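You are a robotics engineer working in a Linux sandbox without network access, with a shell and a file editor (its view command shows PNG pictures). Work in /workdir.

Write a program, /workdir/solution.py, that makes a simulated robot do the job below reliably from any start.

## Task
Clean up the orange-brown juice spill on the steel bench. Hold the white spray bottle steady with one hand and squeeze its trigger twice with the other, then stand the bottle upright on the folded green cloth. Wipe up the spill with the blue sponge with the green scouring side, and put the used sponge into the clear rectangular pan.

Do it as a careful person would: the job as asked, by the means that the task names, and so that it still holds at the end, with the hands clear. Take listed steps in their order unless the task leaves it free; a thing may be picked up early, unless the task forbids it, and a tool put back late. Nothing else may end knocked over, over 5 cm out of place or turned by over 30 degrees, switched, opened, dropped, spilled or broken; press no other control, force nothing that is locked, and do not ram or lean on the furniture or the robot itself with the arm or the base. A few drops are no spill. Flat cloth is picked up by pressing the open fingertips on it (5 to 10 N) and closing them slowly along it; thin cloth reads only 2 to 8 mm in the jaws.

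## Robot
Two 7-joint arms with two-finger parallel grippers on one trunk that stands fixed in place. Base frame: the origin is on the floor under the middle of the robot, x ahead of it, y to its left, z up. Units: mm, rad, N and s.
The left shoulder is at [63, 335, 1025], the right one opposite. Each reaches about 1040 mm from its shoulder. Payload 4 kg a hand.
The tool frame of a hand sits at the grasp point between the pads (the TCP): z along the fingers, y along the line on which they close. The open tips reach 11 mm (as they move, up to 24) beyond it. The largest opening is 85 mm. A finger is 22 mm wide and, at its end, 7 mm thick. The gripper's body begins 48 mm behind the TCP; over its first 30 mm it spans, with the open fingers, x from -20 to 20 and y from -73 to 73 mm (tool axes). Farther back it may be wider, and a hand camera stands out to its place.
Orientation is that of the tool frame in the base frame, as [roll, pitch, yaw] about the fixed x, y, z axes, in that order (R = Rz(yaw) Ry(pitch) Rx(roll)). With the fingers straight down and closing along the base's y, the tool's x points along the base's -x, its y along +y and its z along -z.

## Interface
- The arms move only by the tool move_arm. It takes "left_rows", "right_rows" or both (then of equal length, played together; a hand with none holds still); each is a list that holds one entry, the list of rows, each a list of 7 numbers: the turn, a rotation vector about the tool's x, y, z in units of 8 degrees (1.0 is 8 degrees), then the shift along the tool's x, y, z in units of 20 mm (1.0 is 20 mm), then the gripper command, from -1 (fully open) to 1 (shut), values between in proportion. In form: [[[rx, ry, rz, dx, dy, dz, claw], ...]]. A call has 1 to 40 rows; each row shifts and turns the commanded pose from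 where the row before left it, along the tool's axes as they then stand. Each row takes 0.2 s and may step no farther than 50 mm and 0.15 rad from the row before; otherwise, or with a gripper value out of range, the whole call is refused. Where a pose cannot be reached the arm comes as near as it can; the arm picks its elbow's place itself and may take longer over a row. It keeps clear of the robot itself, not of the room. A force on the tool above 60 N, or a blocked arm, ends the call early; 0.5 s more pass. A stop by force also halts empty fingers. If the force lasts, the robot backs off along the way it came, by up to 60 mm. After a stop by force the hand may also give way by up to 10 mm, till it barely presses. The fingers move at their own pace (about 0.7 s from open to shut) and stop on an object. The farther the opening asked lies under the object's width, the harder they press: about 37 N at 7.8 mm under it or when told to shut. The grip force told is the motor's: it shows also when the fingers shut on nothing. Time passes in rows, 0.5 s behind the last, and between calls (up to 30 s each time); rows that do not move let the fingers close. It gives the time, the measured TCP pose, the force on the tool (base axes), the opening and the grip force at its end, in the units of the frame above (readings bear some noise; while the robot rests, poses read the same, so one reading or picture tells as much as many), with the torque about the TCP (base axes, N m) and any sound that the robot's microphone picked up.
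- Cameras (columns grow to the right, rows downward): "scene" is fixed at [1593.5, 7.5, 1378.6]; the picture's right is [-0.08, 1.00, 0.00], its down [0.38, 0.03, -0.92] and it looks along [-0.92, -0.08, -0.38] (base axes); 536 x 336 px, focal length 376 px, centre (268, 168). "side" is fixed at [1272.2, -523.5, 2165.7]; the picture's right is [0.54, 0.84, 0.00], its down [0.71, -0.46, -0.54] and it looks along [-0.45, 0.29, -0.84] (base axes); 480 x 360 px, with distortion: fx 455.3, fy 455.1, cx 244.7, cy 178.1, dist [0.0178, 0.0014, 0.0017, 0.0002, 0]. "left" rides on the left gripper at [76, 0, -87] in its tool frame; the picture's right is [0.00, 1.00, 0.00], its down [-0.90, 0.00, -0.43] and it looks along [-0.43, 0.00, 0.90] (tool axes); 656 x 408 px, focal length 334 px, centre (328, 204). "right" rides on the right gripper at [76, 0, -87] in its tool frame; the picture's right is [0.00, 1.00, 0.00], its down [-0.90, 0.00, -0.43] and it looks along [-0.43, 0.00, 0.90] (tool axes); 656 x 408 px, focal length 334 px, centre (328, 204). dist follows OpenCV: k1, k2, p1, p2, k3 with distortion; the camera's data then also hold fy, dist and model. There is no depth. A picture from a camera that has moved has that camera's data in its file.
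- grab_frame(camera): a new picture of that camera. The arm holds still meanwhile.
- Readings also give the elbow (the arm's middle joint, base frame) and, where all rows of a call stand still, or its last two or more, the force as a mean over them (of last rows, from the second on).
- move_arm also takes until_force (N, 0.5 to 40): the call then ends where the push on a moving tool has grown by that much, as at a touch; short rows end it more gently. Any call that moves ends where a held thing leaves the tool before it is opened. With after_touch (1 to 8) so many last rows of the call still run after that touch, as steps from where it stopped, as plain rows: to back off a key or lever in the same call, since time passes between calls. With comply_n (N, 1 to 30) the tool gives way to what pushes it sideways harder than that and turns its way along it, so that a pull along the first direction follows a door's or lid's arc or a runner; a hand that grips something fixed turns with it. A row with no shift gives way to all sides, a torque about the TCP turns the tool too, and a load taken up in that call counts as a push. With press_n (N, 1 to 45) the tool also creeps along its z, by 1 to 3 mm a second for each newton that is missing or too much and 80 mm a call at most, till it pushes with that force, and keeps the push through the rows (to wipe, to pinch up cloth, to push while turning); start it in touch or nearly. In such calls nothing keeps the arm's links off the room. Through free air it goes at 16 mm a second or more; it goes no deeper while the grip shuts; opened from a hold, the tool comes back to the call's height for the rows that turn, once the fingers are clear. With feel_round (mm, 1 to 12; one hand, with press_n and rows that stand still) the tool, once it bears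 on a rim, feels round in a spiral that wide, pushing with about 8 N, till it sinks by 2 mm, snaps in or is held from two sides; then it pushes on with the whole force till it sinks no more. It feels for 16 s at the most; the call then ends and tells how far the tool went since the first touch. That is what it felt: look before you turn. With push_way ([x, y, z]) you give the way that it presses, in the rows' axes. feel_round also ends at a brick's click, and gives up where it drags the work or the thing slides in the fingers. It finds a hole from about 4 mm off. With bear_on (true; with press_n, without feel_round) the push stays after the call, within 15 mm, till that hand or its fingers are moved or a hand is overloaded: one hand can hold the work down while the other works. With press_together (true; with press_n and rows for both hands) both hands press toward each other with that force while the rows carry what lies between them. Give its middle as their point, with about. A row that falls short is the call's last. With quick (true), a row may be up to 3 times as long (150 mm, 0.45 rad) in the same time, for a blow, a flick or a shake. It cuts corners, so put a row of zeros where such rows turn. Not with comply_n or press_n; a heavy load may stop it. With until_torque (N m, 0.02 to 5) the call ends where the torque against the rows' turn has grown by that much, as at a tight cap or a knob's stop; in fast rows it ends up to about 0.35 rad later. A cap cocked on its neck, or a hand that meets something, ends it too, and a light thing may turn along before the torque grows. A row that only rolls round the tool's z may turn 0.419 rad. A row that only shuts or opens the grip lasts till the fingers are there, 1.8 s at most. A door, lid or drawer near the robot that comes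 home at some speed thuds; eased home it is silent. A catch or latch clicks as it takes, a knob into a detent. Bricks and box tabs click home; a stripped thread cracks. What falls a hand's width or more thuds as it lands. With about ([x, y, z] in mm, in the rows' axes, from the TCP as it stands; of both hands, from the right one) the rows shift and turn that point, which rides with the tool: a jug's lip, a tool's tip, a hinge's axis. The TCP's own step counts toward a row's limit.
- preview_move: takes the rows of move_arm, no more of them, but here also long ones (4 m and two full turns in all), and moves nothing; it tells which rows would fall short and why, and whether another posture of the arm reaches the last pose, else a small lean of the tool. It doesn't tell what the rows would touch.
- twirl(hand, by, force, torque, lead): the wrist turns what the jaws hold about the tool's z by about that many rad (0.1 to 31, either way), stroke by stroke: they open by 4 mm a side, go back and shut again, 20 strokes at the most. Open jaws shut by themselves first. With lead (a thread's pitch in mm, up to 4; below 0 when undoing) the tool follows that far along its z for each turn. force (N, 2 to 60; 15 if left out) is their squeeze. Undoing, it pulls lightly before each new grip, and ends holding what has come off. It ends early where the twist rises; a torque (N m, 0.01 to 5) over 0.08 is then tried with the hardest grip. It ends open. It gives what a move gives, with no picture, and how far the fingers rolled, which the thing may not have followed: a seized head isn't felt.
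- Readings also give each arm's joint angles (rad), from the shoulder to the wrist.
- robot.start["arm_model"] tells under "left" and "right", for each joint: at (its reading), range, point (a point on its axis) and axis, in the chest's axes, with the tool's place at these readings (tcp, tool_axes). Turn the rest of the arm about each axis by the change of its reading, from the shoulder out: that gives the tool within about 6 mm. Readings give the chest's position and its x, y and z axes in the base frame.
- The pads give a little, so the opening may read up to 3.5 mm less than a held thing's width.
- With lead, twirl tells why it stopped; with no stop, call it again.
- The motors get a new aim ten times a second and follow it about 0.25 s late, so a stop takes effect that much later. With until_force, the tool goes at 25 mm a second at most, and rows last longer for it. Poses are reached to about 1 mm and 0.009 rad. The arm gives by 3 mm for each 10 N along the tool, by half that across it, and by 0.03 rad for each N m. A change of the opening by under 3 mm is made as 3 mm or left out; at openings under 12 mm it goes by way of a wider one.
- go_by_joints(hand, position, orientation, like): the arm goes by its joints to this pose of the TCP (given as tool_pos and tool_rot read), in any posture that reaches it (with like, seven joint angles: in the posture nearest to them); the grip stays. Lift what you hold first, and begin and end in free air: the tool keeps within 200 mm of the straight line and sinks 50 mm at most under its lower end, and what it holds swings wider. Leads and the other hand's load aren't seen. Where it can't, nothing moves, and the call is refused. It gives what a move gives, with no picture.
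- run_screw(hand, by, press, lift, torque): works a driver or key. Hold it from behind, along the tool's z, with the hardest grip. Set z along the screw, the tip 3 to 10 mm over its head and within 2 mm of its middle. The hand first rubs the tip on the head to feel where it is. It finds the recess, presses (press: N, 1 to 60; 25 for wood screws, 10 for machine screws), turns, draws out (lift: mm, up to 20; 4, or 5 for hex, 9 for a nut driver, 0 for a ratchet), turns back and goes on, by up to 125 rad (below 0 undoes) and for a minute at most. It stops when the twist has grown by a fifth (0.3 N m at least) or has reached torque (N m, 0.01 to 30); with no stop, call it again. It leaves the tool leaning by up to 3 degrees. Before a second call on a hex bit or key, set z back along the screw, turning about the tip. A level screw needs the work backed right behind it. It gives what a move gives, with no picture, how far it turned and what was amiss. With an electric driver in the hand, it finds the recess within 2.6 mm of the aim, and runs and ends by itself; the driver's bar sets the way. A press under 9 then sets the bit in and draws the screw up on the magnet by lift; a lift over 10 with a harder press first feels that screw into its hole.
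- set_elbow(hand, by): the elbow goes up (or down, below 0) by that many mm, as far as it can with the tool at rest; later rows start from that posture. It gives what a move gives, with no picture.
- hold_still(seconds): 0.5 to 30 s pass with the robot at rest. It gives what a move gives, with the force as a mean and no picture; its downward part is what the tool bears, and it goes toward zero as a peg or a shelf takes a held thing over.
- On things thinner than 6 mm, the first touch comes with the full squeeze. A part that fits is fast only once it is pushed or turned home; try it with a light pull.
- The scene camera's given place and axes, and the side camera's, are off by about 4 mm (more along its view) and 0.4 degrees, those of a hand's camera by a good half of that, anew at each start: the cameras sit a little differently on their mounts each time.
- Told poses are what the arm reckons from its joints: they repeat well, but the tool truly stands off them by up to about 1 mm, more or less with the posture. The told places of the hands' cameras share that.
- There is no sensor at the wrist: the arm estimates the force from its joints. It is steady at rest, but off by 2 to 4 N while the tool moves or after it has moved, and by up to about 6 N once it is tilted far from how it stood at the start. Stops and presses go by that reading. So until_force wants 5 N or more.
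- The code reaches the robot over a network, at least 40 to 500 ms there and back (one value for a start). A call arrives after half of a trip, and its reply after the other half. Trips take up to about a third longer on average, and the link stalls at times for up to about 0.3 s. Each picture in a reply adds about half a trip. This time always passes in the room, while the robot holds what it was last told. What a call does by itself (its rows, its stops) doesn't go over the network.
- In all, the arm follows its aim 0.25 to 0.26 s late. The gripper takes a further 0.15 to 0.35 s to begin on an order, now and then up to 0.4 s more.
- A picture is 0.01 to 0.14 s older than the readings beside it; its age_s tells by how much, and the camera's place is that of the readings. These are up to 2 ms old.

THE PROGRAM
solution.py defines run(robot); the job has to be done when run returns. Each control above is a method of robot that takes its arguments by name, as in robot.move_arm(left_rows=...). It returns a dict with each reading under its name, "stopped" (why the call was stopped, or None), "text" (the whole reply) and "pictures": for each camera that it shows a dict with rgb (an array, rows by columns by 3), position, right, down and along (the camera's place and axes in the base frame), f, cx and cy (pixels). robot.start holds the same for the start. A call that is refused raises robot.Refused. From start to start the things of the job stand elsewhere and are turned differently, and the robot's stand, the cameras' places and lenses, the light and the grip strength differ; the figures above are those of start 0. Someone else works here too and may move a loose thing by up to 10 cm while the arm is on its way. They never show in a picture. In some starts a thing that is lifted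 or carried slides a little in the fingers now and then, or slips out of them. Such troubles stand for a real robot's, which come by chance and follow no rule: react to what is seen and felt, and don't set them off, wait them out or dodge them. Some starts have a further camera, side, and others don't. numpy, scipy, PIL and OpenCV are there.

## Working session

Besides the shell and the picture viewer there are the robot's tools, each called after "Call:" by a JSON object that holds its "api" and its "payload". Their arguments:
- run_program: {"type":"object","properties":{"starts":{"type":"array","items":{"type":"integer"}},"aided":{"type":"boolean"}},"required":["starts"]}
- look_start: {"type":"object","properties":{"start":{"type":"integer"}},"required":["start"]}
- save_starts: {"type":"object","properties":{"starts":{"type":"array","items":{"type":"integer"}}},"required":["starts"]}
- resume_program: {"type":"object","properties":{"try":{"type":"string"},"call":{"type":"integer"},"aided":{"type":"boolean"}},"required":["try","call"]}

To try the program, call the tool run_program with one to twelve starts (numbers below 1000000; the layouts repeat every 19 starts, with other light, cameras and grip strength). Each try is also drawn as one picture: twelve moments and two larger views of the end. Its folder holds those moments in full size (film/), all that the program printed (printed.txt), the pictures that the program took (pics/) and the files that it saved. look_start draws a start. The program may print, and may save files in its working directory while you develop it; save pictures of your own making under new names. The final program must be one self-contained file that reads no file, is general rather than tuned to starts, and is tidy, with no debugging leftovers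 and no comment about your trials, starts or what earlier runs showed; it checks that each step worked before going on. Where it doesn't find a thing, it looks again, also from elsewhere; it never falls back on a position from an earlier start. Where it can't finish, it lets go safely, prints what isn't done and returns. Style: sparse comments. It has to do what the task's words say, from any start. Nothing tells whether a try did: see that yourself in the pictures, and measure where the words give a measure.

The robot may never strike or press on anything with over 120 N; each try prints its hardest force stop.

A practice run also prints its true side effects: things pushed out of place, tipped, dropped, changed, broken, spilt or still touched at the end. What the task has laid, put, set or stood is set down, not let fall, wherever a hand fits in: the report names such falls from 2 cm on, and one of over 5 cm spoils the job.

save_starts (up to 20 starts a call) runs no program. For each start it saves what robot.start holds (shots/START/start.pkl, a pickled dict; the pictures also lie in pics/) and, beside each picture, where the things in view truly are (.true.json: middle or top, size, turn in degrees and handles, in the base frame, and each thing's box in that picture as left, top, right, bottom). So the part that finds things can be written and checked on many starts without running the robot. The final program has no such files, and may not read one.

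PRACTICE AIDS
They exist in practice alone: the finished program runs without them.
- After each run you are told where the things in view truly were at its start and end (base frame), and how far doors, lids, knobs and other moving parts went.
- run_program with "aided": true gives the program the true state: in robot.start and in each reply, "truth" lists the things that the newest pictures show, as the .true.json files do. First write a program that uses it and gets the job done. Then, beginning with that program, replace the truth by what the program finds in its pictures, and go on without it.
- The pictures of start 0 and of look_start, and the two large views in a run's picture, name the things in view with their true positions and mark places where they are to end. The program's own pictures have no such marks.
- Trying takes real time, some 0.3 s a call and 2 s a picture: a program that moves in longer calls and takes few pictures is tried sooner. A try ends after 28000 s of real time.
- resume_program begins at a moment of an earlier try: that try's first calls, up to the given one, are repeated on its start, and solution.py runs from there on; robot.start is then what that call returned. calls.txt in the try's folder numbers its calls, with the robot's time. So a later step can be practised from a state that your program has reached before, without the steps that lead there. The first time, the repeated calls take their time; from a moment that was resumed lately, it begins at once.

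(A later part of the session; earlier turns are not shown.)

```bash
cd /workdir && cat src/d_job.py
```

```text
# ---------------------------------------------------------------- the job

SHAPES = {"sponge": SPONGE, "cloth": CLOTH, "pan": PAN}
LEAST_SCORE = {"bottle": 0.28, "cloth": 0.42, "pan": 0.17, "sponge": 0.52}
CARRY = 50                      # a carried thing's height over the bench: it clears the sponge and the cloth
BEHIND, STEEP, IN_FRONT = tool(-12, 0, 101, 0, 13), tool(-14, 0, 95, 0, 23), yaw(180) @ tool(-12, 0, 95, 0, 12)
NECK = tool(-3, 0, 190, 0, 4)
SPONGE_GRIP, SPONGE_FREE, NECK_FREE = 48, 73, 48       # openings
STATIONS = [(650, 280, 1200, 0, 65), (470, 380, 1200, -45, 15), (500, 230, 1250, 0, 35), (600, 480, 1200, 10, 55),
            (700, 200, 1220, -15, 50)]
POSTS = [(470, 380, 1200), (540, 430, 1220), (600, 340, 1250), (420, 480, 1250)]
ATTEMPTS = 16
Errand = namedtuple("Errand", "grip target lift opening")


def heading_of(T):
    """The heading of a tool pose with its camera on top."""
    return bearing(T[:3, 0] + T[:3, 2])


def bottle_approach(arm, grasp):
    """Two poses to look from and the grasp, beginning as far off as the arm comfortably can."""
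    ways = [[raised(backed(grasp, first), up), backed(grasp, second), grasp]
            for first, up, second in ((140, 120, 100), (110, 70, 100), (78, 85, 78))]
    return min(enumerate(ways), key=lambda w: 0.5 * w[0] + max(map(arm.chain.strain, w[1][:2])))[1]


def sponge_approach(grasp):
    return [raised(backed(grasp, 70), 70), raised(grasp, 50), grasp]


def sponge_grip(lean, skew=0, cant=0):
    """The tool in the sponge's frame: leaning along it, turned off its length, and leaning sideways."""
    return yaw(skew) @ shift(0, 0, 34 - abs(cant) / 5) @ roll(cant) @ tool(0, 0, 0, 0, 90 - lean)


def swung(A, B):
    """The way from one tool pose to another that turns through the forward headings."""
    middle = shift(*(A[:3, 3] + B[:3, 3]) / 2) @ yaw((heading_of(B) - heading_of(A)) / 2) @ shift(*-A[:3, 3]) @ A
    return [A, middle, B]


def pinch_way(bottle, height=202):
    """The trigger hand's way to where its fingers lie round the neck and the trigger."""
    pinch = bottle @ tool(11.5, 0, height, 90, 0)
    return [backed(pinch, 170), backed(pinch, 90), pinch]


def lowest_point(bottle):
    """Where the edge of the bottle's base is lowest."""
    down = -bottle[2, :2] * (54, 29)
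    return apply(bottle, [*(down * (54, 29) / max(np.linalg.norm(down), 1e-6)), 0])


def righting_way(bottle, turned, lean, cant):
    """The hand's way down to the lying bottle's neck, and round the edge of its base until it hangs upright."""
    edge = shift(*lowest_point(bottle)) @ yaw(bearing(bottle[:3, 2]))
    neck = shift(188, 0, np.linalg.norm((bottle - edge)[:3, 3]))
    grasp = backed(neck @ roll(cant) @ tool(0, 0, 0, 0, 90 + lean), 3 + abs(cant) / 5)
    tilts = np.linspace(math.degrees(math.asin(bottle[2, 2])), 90, 10)
    lifts = np.interp(range(10), (0, 3, 6, 9), (0, 4, 8, CARRY))
    arc = [raised(edge, lifts[k]) @ yaw(turned * ramp(k, 1, 6)) @ pitch(-tilts[k]) @ grasp for k in range(10)]
    return [raised(backed(arc[0], 80), 90), backed(arc[0], 60), *arc]


def cheapest(choices, count):
    return sorted((c for c in choices if np.isfinite(c[0])), key=lambda c: c[0])[:count]


def best_plan(plans):
    return min(((arm, plan) for arm, plan in plans if plan), key=lambda p: p[1].cost, default=(None, None))


class Job:
    def __init__(self, robot):
        self.link = Link(robot)
        self.left, self.right = self.arms = Arm(self.link, "left"), Arm(self.link, "right")
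        self.left.other, self.right.other = self.right, self.left
        self.offsets = {arm: camera_offset(View(robot.start["pictures"][arm.side]), arm.pose, arm.opening)
                        for arm in self.arms}
        self.body_grips = [(0, self.left, BEHIND), (3, self.left, STEEP), (4, self.right, BEHIND),      # with ranks
                           (5, self.right, STEEP), (6, self.right, IN_FRONT), (8, self.left, IN_FRONT)]
        self.seen, self.spill = {}, None
        self.views, self.bottle_views = [], []      # of the last survey; of the bottle where it now stands
        self.squeezes, self.lifted, self.wiped = 0, False, False

    # ------------------------------------------------------------ where things are

    def where(self, name):
        return next((arm.pose @ arm.hold for arm in self.arms if arm.held == name), self.seen.get(name))

    def boxes(self, *but):
        boxes = [box_of(self.where(name), shape) for name, shape in SHAPES.items() if name in self.seen and name not in but]
        if "bottle" not in self.seen:
            return boxes + [Box(np.eye(4), (540, -200, 0), (1100, 750, BENCH + 290))]
        return boxes + ([] if "bottle" in but else boxes_of_bottle(self.where("bottle")))

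    def look(self):
        """Views from the hands; the bottle fills the picture of one that holds it."""
        blinds = [placed(self.where("bottle"), BOTTLE_BALLS)] if "bottle" in self.seen else []
        blinds += [placed(self.where("sponge"), SPONGE_BALLS) for arm in self.arms if arm.held == "sponge"]
        views = []
        for arm in self.arms:
            if arm.held != "bottle":
                picture = self.link.call("grab_frame", camera=arm.side)["pictures"][arm.side]
                other = arm.other.balls()
                views.append(View(picture, np.vstack([arm.balls(), other]), np.vstack([other, *blinds]), self.offsets[arm]))
        return views

    def find(self, name, views, known, near=None):
        """The thing's pose, anywhere or around an earlier pose, or None."""
        if name == "bottle":
            score, pose = self.find_bottle(views, near)
        elif name == "cloth":
            score, pose = find_cloth(views, near)
        elif name == "pan":
            score, pose = find_pan(views, near)
        elif "cloth" in known and "pan" in known:
            score, pose = find_sponge(views, known["cloth"], known["pan"], near)
        else:
            return None
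        if score < LEAST_SCORE[name]:
            return None
        if near is None or name == "bottle":
            return pose
        alike = [pose @ yaw(angle) for angle in range(0, 360, 90 if name == "cloth" else 180)]
        return min(alike, key=lambda T: gap(T, near)[1])

    def find_bottle(self, views, near):
        """The bottle standing, or else fallen near where it last was: the score and the pose."""
        heights = (0, CLOTH[2]) if self.lifted else (0,)
        if near is None:
            found = [find_standing_bottle(views, height) for height in heights]
        else:
            found = [refind_bottle(views, heights, near)]
        if self.seen and best_of(found)[0] < 0.35:
            fallen = find_fallen_bottle(views, self.seen["bottle"])
            if fallen[0] > 0.35:
                found.append(fallen)
        return best_of(found)

    def survey(self):
        """Finds everything afresh, looking from more places while something is missing."""
        self.views, found = [], {}
        for count, (x, y, z, heading, dip) in enumerate(STATIONS):
            for arm in self.arms:
                arm.go([(0, tool(x, arm.out * y, z, arm.out * heading, dip))], self.boxes())
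                if arm.opening > 5:
                    arm.grip(0)
            self.views += self.look()
            if count == 0:
                continue
            for name in LEAST_SCORE:
                for near in (None, self.seen[name]) if self.seen else (None,):
                    pose = found[name] if name in found else self.find(name, self.views, found, near)
                    if pose is not None:
                        found[name] = pose
            if self.spill is None:
                self.spill = find_spill(self.views)
            if "bottle" in found and lies(found["bottle"]):       # it may hide things until it stands again
                found = {**self.seen, **found}
            missing = [name for name in LEAST_SCORE if name not in found] + ["spill"] * (self.spill is None)
            if not missing:
                self.seen, self.bottle_views = found, list(self.views)
                return
        raise Trouble("could not find the " + " and the ".join(missing))

    def relocate(self, name):
        """Looks at a thing again; tells whether it still lies as it did."""
        before, views = self.seen[name], self.look()
        pose = self.find(name, views, self.seen, before)
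        if pose is None:
            raise Trouble(f"the {name} is not where it was")
        if name == "bottle":
            pose = self.merge_bottle_views(views, before, pose)
        self.seen[name] = pose
        distance, angle = gap(pose, before)
        return distance < 16 and angle < 12

    def merge_bottle_views(self, views, before, fresh):
        """The bottle's pose from these views and the earlier ones, unless these alone put it clearly elsewhere."""
        self.bottle_views = self.bottle_views[-6:] + views
        joint = refit_bottle(self.bottle_views, before)[1]
        agreed, alone = (BottleFit(views, T).quality(T) for T in (joint, fresh))
        if max(gap(joint, fresh)) < 8 or agreed > 0.8 * alone:
            return joint
        self.bottle_views = views
        return fresh

    def watch(self, arm, name, posts=()):
        """Takes a hand out of the way, or to one of the given posts, with its camera on a thing."""
        choices = []
        for cost, post in enumerate([*posts, *((x, arm.out * y, z) for x, y, z in POSTS)]):
            d = self.where(name)[:3, 3] - post
            dip = math.degrees(math.atan2(-d[2], math.hypot(d[0], d[1]))) - 18
            choices.append((cost, tool(*post, bearing(d), dip)))
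        arm.go(choices, self.boxes())

    def free_spots(self, name):
        """Places where the thing may be set down: where it is, and bare steel in line with the spill."""
        middle = self.spill.mean(0)
        grid = Grid((middle[0] - 60, middle[0] + 21), (middle[1] + 120, 520), BENCH, 40)
        disc = np.array([[(x, y, 0) for x in range(-60, 61, 12) for y in range(-60, 61, 12) if math.hypot(x, y) < 62]])
        spots = [self.where(name)[:2, 3]]
        for point in grid.points.reshape(-1, 3):
            bare = np.max([v.sample(np.float32(v.plain), point + disc) for v in self.views], 0).mean()
            if bare > 0.93 and clearance(point[None] + 10 * UP, 80, self.boxes(name)) > 0:
                spots.append(point[:2])
        return spots

    # ------------------------------------------------------------ handling

    def set_down(self, arm, target):
        """Lowers the load toward the tool's target pose until it bears on something; tells whether it does."""
        for _ in range(3):
            stopped = arm.follow([raised(target, -10)], step=4, until_force=8 if arm.held == "bottle" else 5)
            self.check_hold(arm)
            if not stopped or arm.pose[2, 3] < target[2, 3] + 12:
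                break
        return bool(stopped)

    def check_hold(self, arm):
        """Raises Trouble if the load has left the hand, or has slid so far that the jaws have moved."""
        name, slipped = arm.held, "left the tool" in (self.link.readings["stopped"] or "")
        if slipped or abs(arm.opening - arm.width) > 2.5 or arm.read("grasp_force") < 1.5:
            arm.settle()
        moved = abs(arm.opening - arm.width) > 2.5
        if arm.opening < 20 or arm.read("grasp_force") < 1.5:
            self.seen[name], arm.held = arm.pose @ arm.hold, None
            raise Trouble(f"the {name} is not in the hand")
        if moved or slipped:
            arm.width = arm.opening
            if name == "bottle" and moved:
                arm.hold = arm.hold @ shift(0, 0, BENCH - lowest_point(self.where(name))[2])
            raise Trouble(f"the {name} has slid in the hand")

    def refit_held_bottle(self, arm):
        """Measures how the bottle sits in the hand with the other hand's camera."""
        views = self.look()
        fit = refit_bottle(views, self.where("bottle"), held_moves(arm.pose))
        if fit[0] < 0.5:
            fit = best_of([fit, find_held_bottle(views, arm.pose, self.where("bottle"))])
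        if fit[0] < LEAST_SCORE["bottle"]:
            raise Trouble("the bottle is not to be seen in the hand")
        arm.hold = np.linalg.inv(arm.pose) @ fit[1]

    def routes(self, arm, end):
        """Ways (cost, tool poses) for the load to a tool pose; the bottle had better go round the sponge than over it."""
        start, middle, _ = swung(arm.pose, end)
        if arm.held != "bottle":
            return [(0, [middle, end])]
        routes, foot = [], (middle @ arm.hold)[0, 3]
        for aside in [0] + [x - foot for x in (650, 700, 750, 800)]:
            way = [shift(aside, 0, 0) @ middle, end]
            feet = np.array([(T @ arm.hold - self.seen["sponge"])[:2, 3] for T in in_steps([start, *way], 15, 10)])
            routes.append((abs(aside) / 100 + 4 * ramp(np.linalg.norm(feet, axis=1).min(), 115, 55), way))
        return cheapest(routes, 3)

    def plan_carrying(self, arm, ways):
        """The plan for the best of the ways (cost, tool poses), with a route from here to its beginning, or None."""
        choices = [(cost + detour, route + way[1:], None)
                   for cost, way in ways for detour, route in self.routes(arm, way[0])]
        return arm.plan(choices, self.boxes(arm.held), here=True, heavy=arm.held == "bottle")

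    def carry(self, arm, *way):
        step, angle = (8, 2) if arm.held == "bottle" else (16, 3.5)
        try:
            arm.move(*way, step=step, angle=angle)
        finally:
            self.check_hold(arm)

    def let_go(self, arm, opening=None):
        """Opens the hand round a thing that stands, and draws back."""
        name, pose = arm.held, arm.pose @ arm.hold
        arm.grip(opening or (NECK_FREE if arm.opening < 36 else 85))
        arm.held = None
        height = CLOTH[2] if name == "bottle" and pose[2, 3] > BENCH + CLOTH[2] / 2 else 0
        self.seen[name] = standing(*pose[:2, 3], bearing(pose[:3, 0]), height)
        if name == "bottle":
            arm.move(*bottle_approach(arm, arm.pose)[1::-1], step=18)
        else:
            arm.move(raised(arm.pose, 45), step=12)

    def take(self, arm, name, plan):
        """Goes in along the plan's first poses, grips and lifts; gives False if the thing has been moved or slips."""
        planned = np.linalg.inv(self.seen[name])
        arm.grip(plan.note.opening)
        arm.begin(plan, self.boxes())
        for stage in (1, 2):
            if not self.relocate(name):
                arm.move(plan.way[0])
                return False
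            arm.move(self.seen[name] @ planned @ plan.way[stage], step=15)
        grasp = arm.pose
        arm.grip(0 if name == "bottle" else SPONGE_GRIP)
        arm.held, arm.hold, arm.width = name, np.linalg.inv(plan.note.grip), arm.opening
        if name == "bottle":
            self.bottle_views, self.lifted = [], True
            arm.width = np.clip(arm.opening, *((24, 32) if plan.note.opening == NECK_FREE else (54, 60)))
< truncated lines 302-484 >
...right.grip(85)
            right.move(backed(right.pose, 90), step=15)
            if self.squeezes == 2:
                break
        right.move(backed(right.pose, 80))
        self.refit_held_bottle(left)
        if self.squeezes < 2:
            raise Trouble("the trigger did not give")

    def upright(self, arm):
        """The tool's pose in which the held bottle stands upright at the carrying height."""
        bottle = self.where("bottle")
        return standing(*bottle[:2, 3], bearing(bottle[:3, 0]), CARRY + 6) @ np.linalg.inv(arm.hold)

    def stand_bottle(self):
        arm = self.left
        self.carry(arm, self.upright(arm))
        for _ in range(4):
            plan = self.plan_carrying(arm, self.stands(np.linalg.inv(arm.hold)))
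            if not plan:
                raise Trouble("the cloth is out of reach")
            self.carry(arm, *plan.way[:2])
            x, y = self.seen["cloth"][:2, 3]
            self.watch(self.right, "cloth", [(x - 150, y - 330, 1220), (x - 200, y - 400, 1220), (500, min(y - 450, 0), 1200)])
            self.refit_held_bottle(arm)
            if self.relocate("cloth"):
                down = standing(*self.seen["cloth"][:2, 3], bearing(self.where("bottle")[:3, 0]), CLOTH[2])
                down = down @ np.linalg.inv(arm.hold)
                self.carry(arm, raised(down, CARRY - CLOTH[2] - 8))
                if not self.set_down(arm, down):
                    raise Trouble("the cloth was not felt under the bottle")
                self.let_go(arm)
                self.relocate("bottle")
                self.relocate("cloth")
                self.watch(self.right, "pan")
                self.watch(arm, "sponge")
                self.relocate("pan")
                return
        raise Trouble("the cloth does not keep still")

    def bottle_stands(self):
        foot = np.linalg.inv(self.seen["cloth"]) @ self.seen["bottle"]
        return np.abs(foot[:2, 3]).max() < 35 and foot[2, 2] > 0.98

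    def use_bottle(self):
        self.take_bottle()
        if self.squeezes < 2:
            self.spray()
        self.stand_bottle()

    # ------------------------------------------------------------ the sponge

    def wipes(self, wet, grip):
        """Ways (cost, tool poses) to take the sponge round the wet points and inward over them."""
        choices, boxes = [], self.boxes("sponge")
        balls = np.vstack([SPONGE_BALLS, placed(grip, hand_balls(SPONGE_GRIP))])
        turns = np.radians(np.arange(180, 1261, 30))
        spiral = np.column_stack([np.cos(turns), np.sin(turns)]) * np.minimum(1, np.linspace(2, 0, len(turns)))[:, None]
        for heading in range(-60, 76, 15):
            local = apply(yaw(-heading), np.column_stack([wet, np.zeros(len(wet))]))[:, :2]
            middle, half = (local.max(0) + local.min(0)) / 2, np.maximum(np.ptp(local, axis=0) / 2 - (16, 4), 18)
            way, cramped = [], 0
            for offset in spiral * half:
                for share in np.linspace(1, 0, 6):
                    sponge = standing(0, 0, heading) @ shift(*(middle + share * offset), 0)
                    if clearance(apply(sponge, balls[:, :3]), balls[:, 3], boxes) > 5:
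                        break
                way.append(sponge @ grip)
                cramped += (1 - share) / 2
            choices.append((abs(heading - 15) / 60 + cramped + self.right.effort(way[:12], boxes, SPONGE_GRIP), way))
        return cheapest(choices, 10)

    def entries(self, grip):
        """Ways (cost, tool poses) to set the sponge on the pan's floor with room to open the fingers."""
        choices, pan, strain = [], self.seen["pan"], self.right.chain.strain
        to_pan, hold, outline = np.linalg.inv(pan), np.linalg.inv(grip), hand_outline(SPONGE_FREE)
        corners = np.array([(x, y, 0) for x in (-SPONGE[0], SPONGE[0]) for y in (-SPONGE[1], SPONGE[1])])
        for heading, tilt, cant, ahead in itertools.product(range(-90, 91, 10), range(-20, 11, 5), (0, -8, 8), (0, 6, 12)):
            sponge = standing(*pan[:2, 3], heading) @ shift(ahead, 0, 0) @ roll(cant) @ pitch(-tilt)
            sponge = raised(sponge, BENCH + 4 - apply(sponge, corners)[:, 2].min())
            down = sponge @ grip
            room = min(room_in_pan(apply(to_pan @ down, outline)), room_in_pan(apply(to_pan @ sponge, corners)) + 10)
            if room > 2:
                over = raised(down, PAN[2] + 20)
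                way = [min((shift(-back, 0, 70) @ over for back in (0, 50)), key=strain), over, down]
                cost = 6 * ramp(room, 14, 2) + abs(tilt) / 15 + abs(cant) / 10 + abs(heading) / 120
                choices.append((cost + max(map(strain, way[:2])), way))
        return cheapest(choices, 20)

    def plan_wiping(self):
        choices, boxes = [], self.boxes("sponge")
        for lean in (20, 27, 34):
            hold = sponge_grip(lean)
            wipes, entries = self.wipes(self.spill, hold), self.entries(hold)
            for (wipe_cost, wipe), (entry_cost, entry) in itertools.product(wipes[:2], entries[:1]):
                for end, skew in itertools.product((0, 180), (0, -8, 8, -15, 15)):
                    way = sponge_approach(self.seen["sponge"] @ sponge_grip(lean, end + skew))
                    cost = wipe_cost + entry_cost + abs(skew) / 10 + self.right.effort(way, boxes)
                    way += swung(raised(way[-1], CARRY), raised(wipe[0], CARRY)) + wipe[:12:2]
                    choices.append((cost, way + [raised(wipe[10], 150), entry[0]], Errand(hold, None, CARRY, 85)))
        if not choices:
            raise Trouble("the spill or the pan is out of reach")
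        return self.right.plan(choices, boxes, SPONGE_GRIP)

    def plan_fetching(self):
        """An arm and its plan to bring the sponge to where the right hand takes it easily."""
        sponge, boxes = self.seen["sponge"], self.boxes("sponge")
        targets = [standing(*spot, heading) for spot in self.free_spots("sponge") for heading in range(-30, 61, 15)]
        targets = cheapest(((self.right.effort(sponge_approach(T @ sponge_grip(20)), boxes) + gap(T, sponge)[0] / 300, T)
                            for T in targets), 40)
        plans = []
        for arm in self.arms:
            grips, choices = [], []
            for lean, end, skew, cant in itertools.product((25, 35, 45), (0, 180), (0, -10, 10, -18, 18), (0, -8, 8, -15, 15)):
                grip = sponge_grip(lean, end + skew, cant)
                cost = lean / 30 + abs(skew) / 10 + abs(cant) / 6 + arm.effort(sponge_approach(sponge @ grip), boxes)
                grips.append((cost, grip, sponge_grip(lean)))
            for (cost, grip, hold), (target_cost, target) in itertools.product(cheapest(grips, 5), targets):
                way, back = sponge_approach(sponge @ grip), sponge_approach(target @ hold)[::-1]
                rest = swung(raised(way[-1], CARRY), raised(back[0], CARRY)) + back
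                choices.append((cost + target_cost + arm.effort(back, boxes), way + rest, Errand(hold, target, CARRY, 85)))
            plans.append((arm, arm.plan(choices, boxes, 85)))
        return best_plan(plans)

    def take_sponge(self):
        for _ in range(6):
            arm, plan = self.right, self.plan_wiping()
            if not plan:
                arm, plan = self.plan_fetching()
            if self.run_errand(arm, "sponge", plan):
                return
        raise Trouble("the sponge could not be taken")

    def wipe(self):
        arm, wet = self.right, self.spill
        for _ in range(5):
            wipes = self.wipes(wet, np.linalg.inv(arm.hold))
            plan = self.plan_carrying(arm, [(cost, [raised(way[0], CARRY), *way]) for cost, way in wipes])
            if not plan:
                raise Trouble("the spill is out of reach")
            self.carry(arm, *plan.way[:2])
            self.set_down(arm, raised(plan.way[2], 6))
            sunk = arm.pose[2, 3] - plan.way[2][2, 3]
            stopped = arm.follow([raised(T, sunk) for T in plan.way[3:]], step=20, press_n=7,
                                 push_way=(-arm.pose[2, :3]).tolist())
            self.check_hold(arm)
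            self.carry(arm, raised(arm.pose, CARRY))
            if stopped:
                raise Trouble(f"the wiping was stopped: {stopped}")
            wet = self.traces()
            if not len(wet):
                self.wiped = True
                return
        raise Trouble("some juice is left on the bench")

    def traces(self):
        """What is left of the spill, seen from over its near side."""
        arm = self.right
        over = standing(*self.spill.mean(0), bearing(self.where("sponge")[:3, 0]), 130)
        self.carry(arm, raised(arm.pose, 80))
        for back in (110, 150):
            self.carry(arm, over @ shift(-back, 0, 0) @ np.linalg.inv(arm.hold))
            traces = find_traces(self.look(), self.spill)
            if traces is not None:
                return traces
        raise Trouble("the wiped place is not to be seen")

    def stow_sponge(self):
        arm = self.right
        for _ in range(4):
            rise = max(0, BENCH + 165 - arm.pose[2, 3])
            entries = [(cost, swung(raised(arm.pose, rise), way[0]) + way[1:], None)
                       for cost, way in self.entries(np.linalg.inv(arm.hold))]
            plan = arm.plan(entries, self.boxes("sponge", "pan"), here=True)
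            if not plan:
                raise Trouble("the pan is out of reach")
            self.carry(arm, *plan.way[:3])
            before = self.seen["pan"]
            x, y = before[:2, 3]
            self.watch(self.left, "pan", [(x - 80, y + 360, 1130), (x - 120, y + 450, 1180), (560, y + 550, 1200)])
            if self.relocate("pan"):
                self.leave_in_pan(arm, shift(*(self.seen["pan"] - before)[:3, 3]) @ plan.way[-1])
                self.watch(arm, "pan")
                self.relocate("pan")
                self.relocate("sponge")
                return
        raise Trouble("the pan does not keep still")

    def leave_in_pan(self, arm, down):
        """Sets the sponge on the pan's floor, and feels over it that it has not come along with the fingers."""
        self.carry(arm, raised(down, PAN[2] + 20))
        for opening in (SPONGE_FREE, 79, 85):
            self.set_down(arm, down)
            if arm.pose[2, 3] > down[2, 3] + 15:
                raise Trouble("the sponge did not reach the pan's floor")
            self.let_go(arm, opening)
            arm.grip(SPONGE_GRIP)
            if arm.read("grasp_force") < 1.5:
                arm.move(raised(down, PAN[2] + 20), step=15)
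                return
            arm.held, arm.width = "sponge", arm.opening
        raise Trouble("the sponge clings to the fingers")

    def sponge_stowed(self):
        return np.abs((np.linalg.inv(self.seen["pan"]) @ self.seen["sponge"])[:2, 3]).max() < 45

    def use_sponge(self):
        self.take_sponge()
        if not self.wiped:
            self.wipe()
        self.stow_sponge()

    # ------------------------------------------------------------ the whole

    def undone(self):
        """The steps that remain: what they are, and what does them."""
        if not self.seen:
            return [("finding the things, and all after it", self.survey)]
        steps = [(self.squeezes >= 2, "squeezing the trigger twice", self.use_bottle),
                 (self.bottle_stands(), "standing the bottle on the cloth", self.use_bottle),
                 (self.wiped, "wiping up the spill", self.use_sponge),
                 (self.sponge_stowed(), "putting the sponge into the pan", self.use_sponge)]
        return [(words, step) for done, words, step in steps if not done]

    def put_aside(self, arm):
        """Leaves the load on the bench, in a free place if it is off the bench."""
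        name = arm.held
        with contextlib.suppress(Trouble):
            self.watch(arm.other, name)
            if name == "bottle":
                self.refit_held_bottle(arm)
        thing, grip = self.where(name), np.linalg.inv(arm.hold)
        foot = lowest_point(thing) if name == "bottle" else thing[:3, 3]
        if foot[2] < BENCH + (CLOTH[2] + 10 if name == "bottle" else 8):
            lean = math.acos(min(thing[2, 2], 1))
            level = turned_about(arm.pose, foot, np.cross(thing[:3, 2], UP) / np.sinc(lean / math.pi))
            arm.follow([level], step=8, angle=3)
            arm.follow([raised(level, BENCH - foot[2] - 3)], step=4, until_force=6)
            self.let_go(arm)
            return
        level = standing(*thing[:2, 3], bearing(thing[:3, 0]), max(CARRY, thing[2, 3] - BENCH))
        if name == "sponge" and clearance(thing[None, :3, 3], 70, [box_of(self.seen["pan"], PAN)]) < 0:
            level[2, 3] = BENCH + PAN[2] + 30
        choices = []
        for spot, turned in itertools.product(self.free_spots(name)[1:], range(-90, 91, 15)):
            target = standing(*spot, bearing(thing[:3, 0]) + turned)
            way = swung(level @ grip, raised(target @ grip, level[2, 3] - BENCH)) + [target @ grip, backed(target @ grip, 80)]
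            choices.append((gap(thing, target)[0] / 200 + abs(turned) / 60 + arm.effort(way[2:], self.boxes(name)), way, target))
        plan = arm.plan(choices, self.boxes(name, "pan"), here=True, heavy=name == "bottle")
        self.carry(arm, level @ grip)
        self.shift_to(arm, plan.note if plan else raised(level, BENCH - level[2, 3]), level[2, 3] - BENCH)

    def withdraw(self, arm):
        """Takes an empty hand back from whatever it is near."""
        if "pan" in self.seen and clearance(arm.pose[None, :3, 3], 0, [box_of(self.seen["pan"], PAN)]) < 0:
            arm.grip(SPONGE_FREE)
            arm.follow([raised(arm.pose, PAN[2] + 20)], step=15)
        elif arm.pose[2, 3] < BENCH + 300:
            arm.grip(85)
            arm.follow([backed(arm.pose, 90), raised(backed(arm.pose, 110), 70)], step=18)

    def free_hands(self):
        for arm in sorted(self.arms, key=lambda a: a.held is not None):
            if arm.held:
                self.put_aside(arm)
            else:
                self.withdraw(arm)

    def work(self):
        muddled = False
        for _ in range(ATTEMPTS):
            try:
                if muddled:
                    self.free_hands()
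                    self.survey()
                    muddled = False
                for _, step in self.undone()[:1]:
                    step()
                if not self.undone():
                    print("The job is done.")
                    return
            except Trouble as trouble:
                print(f"Trouble: {trouble}.")
                muddled = True
        try:
            self.free_hands()
        except Trouble as trouble:
            print(f"Trouble: {trouble}.")
        print(f"Not done: {'; '.join(words for words, _ in self.undone()) or 'the last check'}.")


def run(robot):
    Job(robot).work()
```

```bash
cd /workdir && sed -n 298,490p src/d_job.py
```

```text
        arm.held, arm.hold, arm.width = name, np.linalg.inv(plan.note.grip), arm.opening
        if name == "bottle":
            self.bottle_views, self.lifted = [], True
            arm.width = np.clip(arm.opening, *((24, 32) if plan.note.opening == NECK_FREE else (54, 60)))
        try:
            self.check_hold(arm)
            self.carry(arm, raised(grasp, plan.note.lift))
        except Trouble as trouble:
            print(f"Taking it again: {trouble}.")
            if arm.held:
                arm.follow([grasp], step=4, until_force=8)
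            arm.held = None
            arm.grip(plan.note.opening)
            arm.move(*plan.way[1::-1], step=18)
            self.relocate(name)
        return arm.held == name

    def shift_to(self, arm, target, lift):
        """Carries the load to a pose on the bench and leaves it there."""
        name = arm.held
        end = target @ np.linalg.inv(arm.hold)
        plan = self.plan_carrying(arm, [(0, [raised(end, lift)])]) if lift else None
        self.carry(arm, *(plan.way if plan else swung(arm.pose, raised(end, lift))[1:]))
        self.set_down(arm, end)
        self.let_go(arm)
        if name == "sponge":
            arm.move(sponge_approach(end)[0])
        self.relocate(name)

    def run_errand(self, arm, name, plan):
        """Takes the thing, and moves it if the plan has a place for it; tells whether it is now in the hand."""
        if not plan:
            raise Trouble(f"the {name} is out of reach")
        self.watch(arm.other, name)
        if self.take(arm, name, plan) and plan.note.target is not None:
            self.shift_to(arm, plan.note.target, plan.note.lift)
        if not arm.held:
            self.watch(arm, name)
        return arm.held == name

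    # ------------------------------------------------------------ the bottle

    def aims(self, grip):
        """Ways (cost, upright tool pose, tilted tool pose) to point the nozzle at the spill."""
        choices, boxes = [], self.boxes("bottle")
        for heading, tilt in itertools.product(range(-95, -40, 10), (45, 38)):
            bottle = shift(0, 0, CARRY + 54 * math.sin(math.radians(tilt))) @ yaw(heading) @ pitch(tilt)
            nozzle = apply(bottle, NOZZLE)
            hit = nozzle - bottle[:3, 0] * nozzle[2] / bottle[2, 0]
            bottle = shift(*(self.spill.mean(0) - hit[:2]), BENCH) @ bottle
            way = [standing(*bottle[:2, 3], heading, CARRY + 6) @ grip, bottle @ grip]
            cost = abs(heading + 85) / 15 + (45 - tilt) / 10
            choices.append((cost + self.left.effort(way, boxes, heavy=True) + self.right.effort(pinch_way(bottle), boxes), way))
        return cheapest(choices, 12)

    def stands(self, grip):
        """Ways (cost, tool poses) to stand the bottle in the middle of the cloth and draw back."""
        choices = []
        for heading in range(-90, 46, 15):
            down = standing(*self.seen["cloth"][:2, 3], heading, CLOTH[2]) @ grip
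            way = [raised(down, CARRY - CLOTH[2]), *bottle_approach(self.left, down)[::-1]]
            choices.append((abs(heading + 45) / 60 + self.left.effort(way, self.boxes("bottle"), heavy=True), way))
        return cheapest(choices, 12)

    def plan_spraying(self):
        boxes, way = self.boxes("bottle"), bottle_approach(self.left, self.seen["bottle"] @ BEHIND)
        aims, stands, effort = self.aims(BEHIND), self.stands(BEHIND), self.left.effort(way, boxes, heavy=True)
        if not aims or not stands:
            raise Trouble(f"the {'cloth' if aims else 'spill'} is out of reach")
        choices = [(effort + aim_cost - aims[0][0] + stand_cost - stands[0][0],
                    way + swung(raised(way[-1], CARRY), aim[0]) + aim[::-1] + stand, Errand(BEHIND, None, CARRY, 85))
                   for (aim_cost, aim), (stand_cost, stand) in itertools.product(aims[:3], stands[:3])]
        return self.left.plan(choices, boxes, 85, heavy=True)

    def turning_targets(self, boxes):
        """Poses (cost, pose) for the bottle; the cheapest are those in which the left hand takes it from behind."""
        def awkwardness(T):
            return min(rank + 2 * arm.effort([backed(T @ grip, 100), T @ grip], boxes, heavy=True)
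                       for rank, arm, grip in self.body_grips)

        bottle, targets = self.seen["bottle"], []
        present = awkwardness(bottle)
        for spot, heading in itertools.product(self.free_spots("bottle"), range(-180, 180, 15)):
            T = standing(*spot, heading)
            (distance, angle), cost = gap(T, bottle), awkwardness(T)
            if distance > 25 or angle > 12:
                targets.append((cost + 8 * (cost > present - 1) + distance / 300 + angle / 200, T))
        return cheapest(targets, None)

    def plan_turning(self):
        """An arm and its plan to turn and shift the bottle, by its body or its neck, lifted or sliding."""
        bottle, boxes = self.seen["bottle"], self.boxes("bottle")
        targets = self.turning_targets(boxes)
        sliding = [(cost + 4, T) for cost, T in targets if self.slides_freely(bottle, T)]
        grips = [(0, arm, grip, 85) for _, arm, grip in self.body_grips]
        grips += [(3, arm, yaw(side) @ NECK, NECK_FREE) for arm in self.arms for side in (-90, -45, 0, 45, 90)]
        plans = []
        for (extra, arm, grip, opening), (lift, ends) in itertools.product(grips, ((CARRY, targets), (0, sliding))):
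            way, choices = bottle_approach(arm, bottle @ grip), []
            first = extra + arm.effort(way, boxes, opening, heavy=lift > 0)
            if np.isinf(first):
                continue
            costs = [(first + cost + arm.effort([backed(T @ grip, 100), T @ grip], boxes, opening, heavy=True), T)
                     for cost, T in ends]
            for cost, target in cheapest(costs, 12):
                back = bottle_approach(arm, target @ grip)[::-1]
                carry = swung(raised(way[-1], lift), raised(back[0], lift))
                choices.append((cost, way + carry + back, Errand(grip, target, lift, opening)))
            plans.append((arm, arm.plan(choices, boxes, opening, heavy=lift > 0)))
        return best_plan(plans)

    def slides_freely(self, start, end):
        """Whether the bottle can be drawn over the bench from one pose to another."""
        line = np.linspace(start[:3, 3], end[:3, 3], 12) + 10 * UP
        wet = np.linalg.norm(line[:, None, :2] - self.spill[::10], axis=-1).min()
        return wet > 70 and clearance(line[2:], 66, self.boxes("bottle")) > 0

    def plan_righting(self):
        boxes = self.boxes("bottle", "cloth")
        ways = [(abs(turned) / 45 + abs(lean) / 15 + abs(cant) / 25, (turned, lean, cant)) for turned, lean, cant
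                in itertools.product(range(-150, 151, 30), (-12, 0, 15), (0, -20, 20, -35, 35))]
        ways = [(cost, righting_way(self.seen["bottle"], *style), style) for cost, style in ways]
        return best_plan((arm, arm.plan([(cost + arm.effort(way, boxes, NECK_FREE), way, style)
                                         for cost, way, style in ways], boxes, NECK_FREE)) for arm in self.arms)

    def right_bottle(self):
        """Stands the fallen bottle up again."""
        arm, plan = self.plan_righting()
        if not plan:
            raise Trouble("the fallen bottle is out of reach")
        self.watch(arm.other, "bottle")
        arm.grip(NECK_FREE)
        arm.begin(plan, self.boxes())
        if self.relocate("bottle"):
            way = righting_way(self.seen["bottle"], *plan.note)
            arm.move(way[1])
            arm.follow(way[2:3], step=5, until_force=8)
            arm.grip(0)
            arm.held, arm.hold, arm.width = "bottle", np.linalg.inv(arm.pose) @ self.seen["bottle"], arm.opening
            self.bottle_views = []
            self.check_hold(arm)
            self.carry(arm, *way[3:])
            self.put_aside(arm)
        self.survey()

    def take_bottle(self):
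        for _ in range(8):
            if lies(self.seen["bottle"]):
                self.right_bottle()
                continue
            arm, plan = self.left, self.plan_spraying()
            if not plan or plan.cost > 8:
                turner, turning = self.plan_turning()
                if turning and (not plan or turning.cost + 5 < plan.cost):
                    arm, plan = turner, turning
            if self.run_errand(arm, "bottle", plan):
                return
        raise Trouble("the bottle could not be taken from behind")

    def squeeze(self):
        """One stroke of the trigger; tells whether it went all the way."""
        arm = self.right
        arm.play([[0, 0, 0, 0, 0, 0, 1 - 2 * width / 85] for width in [*np.linspace(66, 34, 9), 34, 34, 34]])
        full = "click" in self.link.readings["text"] or (40 < arm.opening < 48 and arm.read("grasp_force") > 10)
        self.check_hold(self.left)
        arm.grip(76)
        return full

    def spray(self):
        left, right = self.arms
        aim = self.plan_carrying(left, self.aims(np.linalg.inv(left.hold)))
        if not aim:
            raise Trouble("the bottle cannot be aimed at the spill")
        self.carry(left, *aim.way)
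        plan = right.plan([(0, pinch_way(self.where("bottle")), None)], self.boxes("bottle"), 85)
        if not plan:
            raise Trouble("the trigger is out of reach")
        right.grip(85)
        right.begin(plan, self.boxes())
        self.refit_held_bottle(left)
        for height in (202, 198, 205):
            right.move(pinch_way(self.where("bottle"))[1], step=20)
            self.refit_held_bottle(left)
            right.move(*pinch_way(self.where("bottle"), height)[1:], step=15)
            while self.squeezes < 2 and self.squeeze():
                self.squeezes += 1
            right.grip(85)
            right.move(backed(right.pose, 90), step=15)
            if self.squeezes == 2:
                break
        right.move(backed(right.pose, 80))
        self.refit_held_bottle(left)
        if self.squeezes < 2:
```

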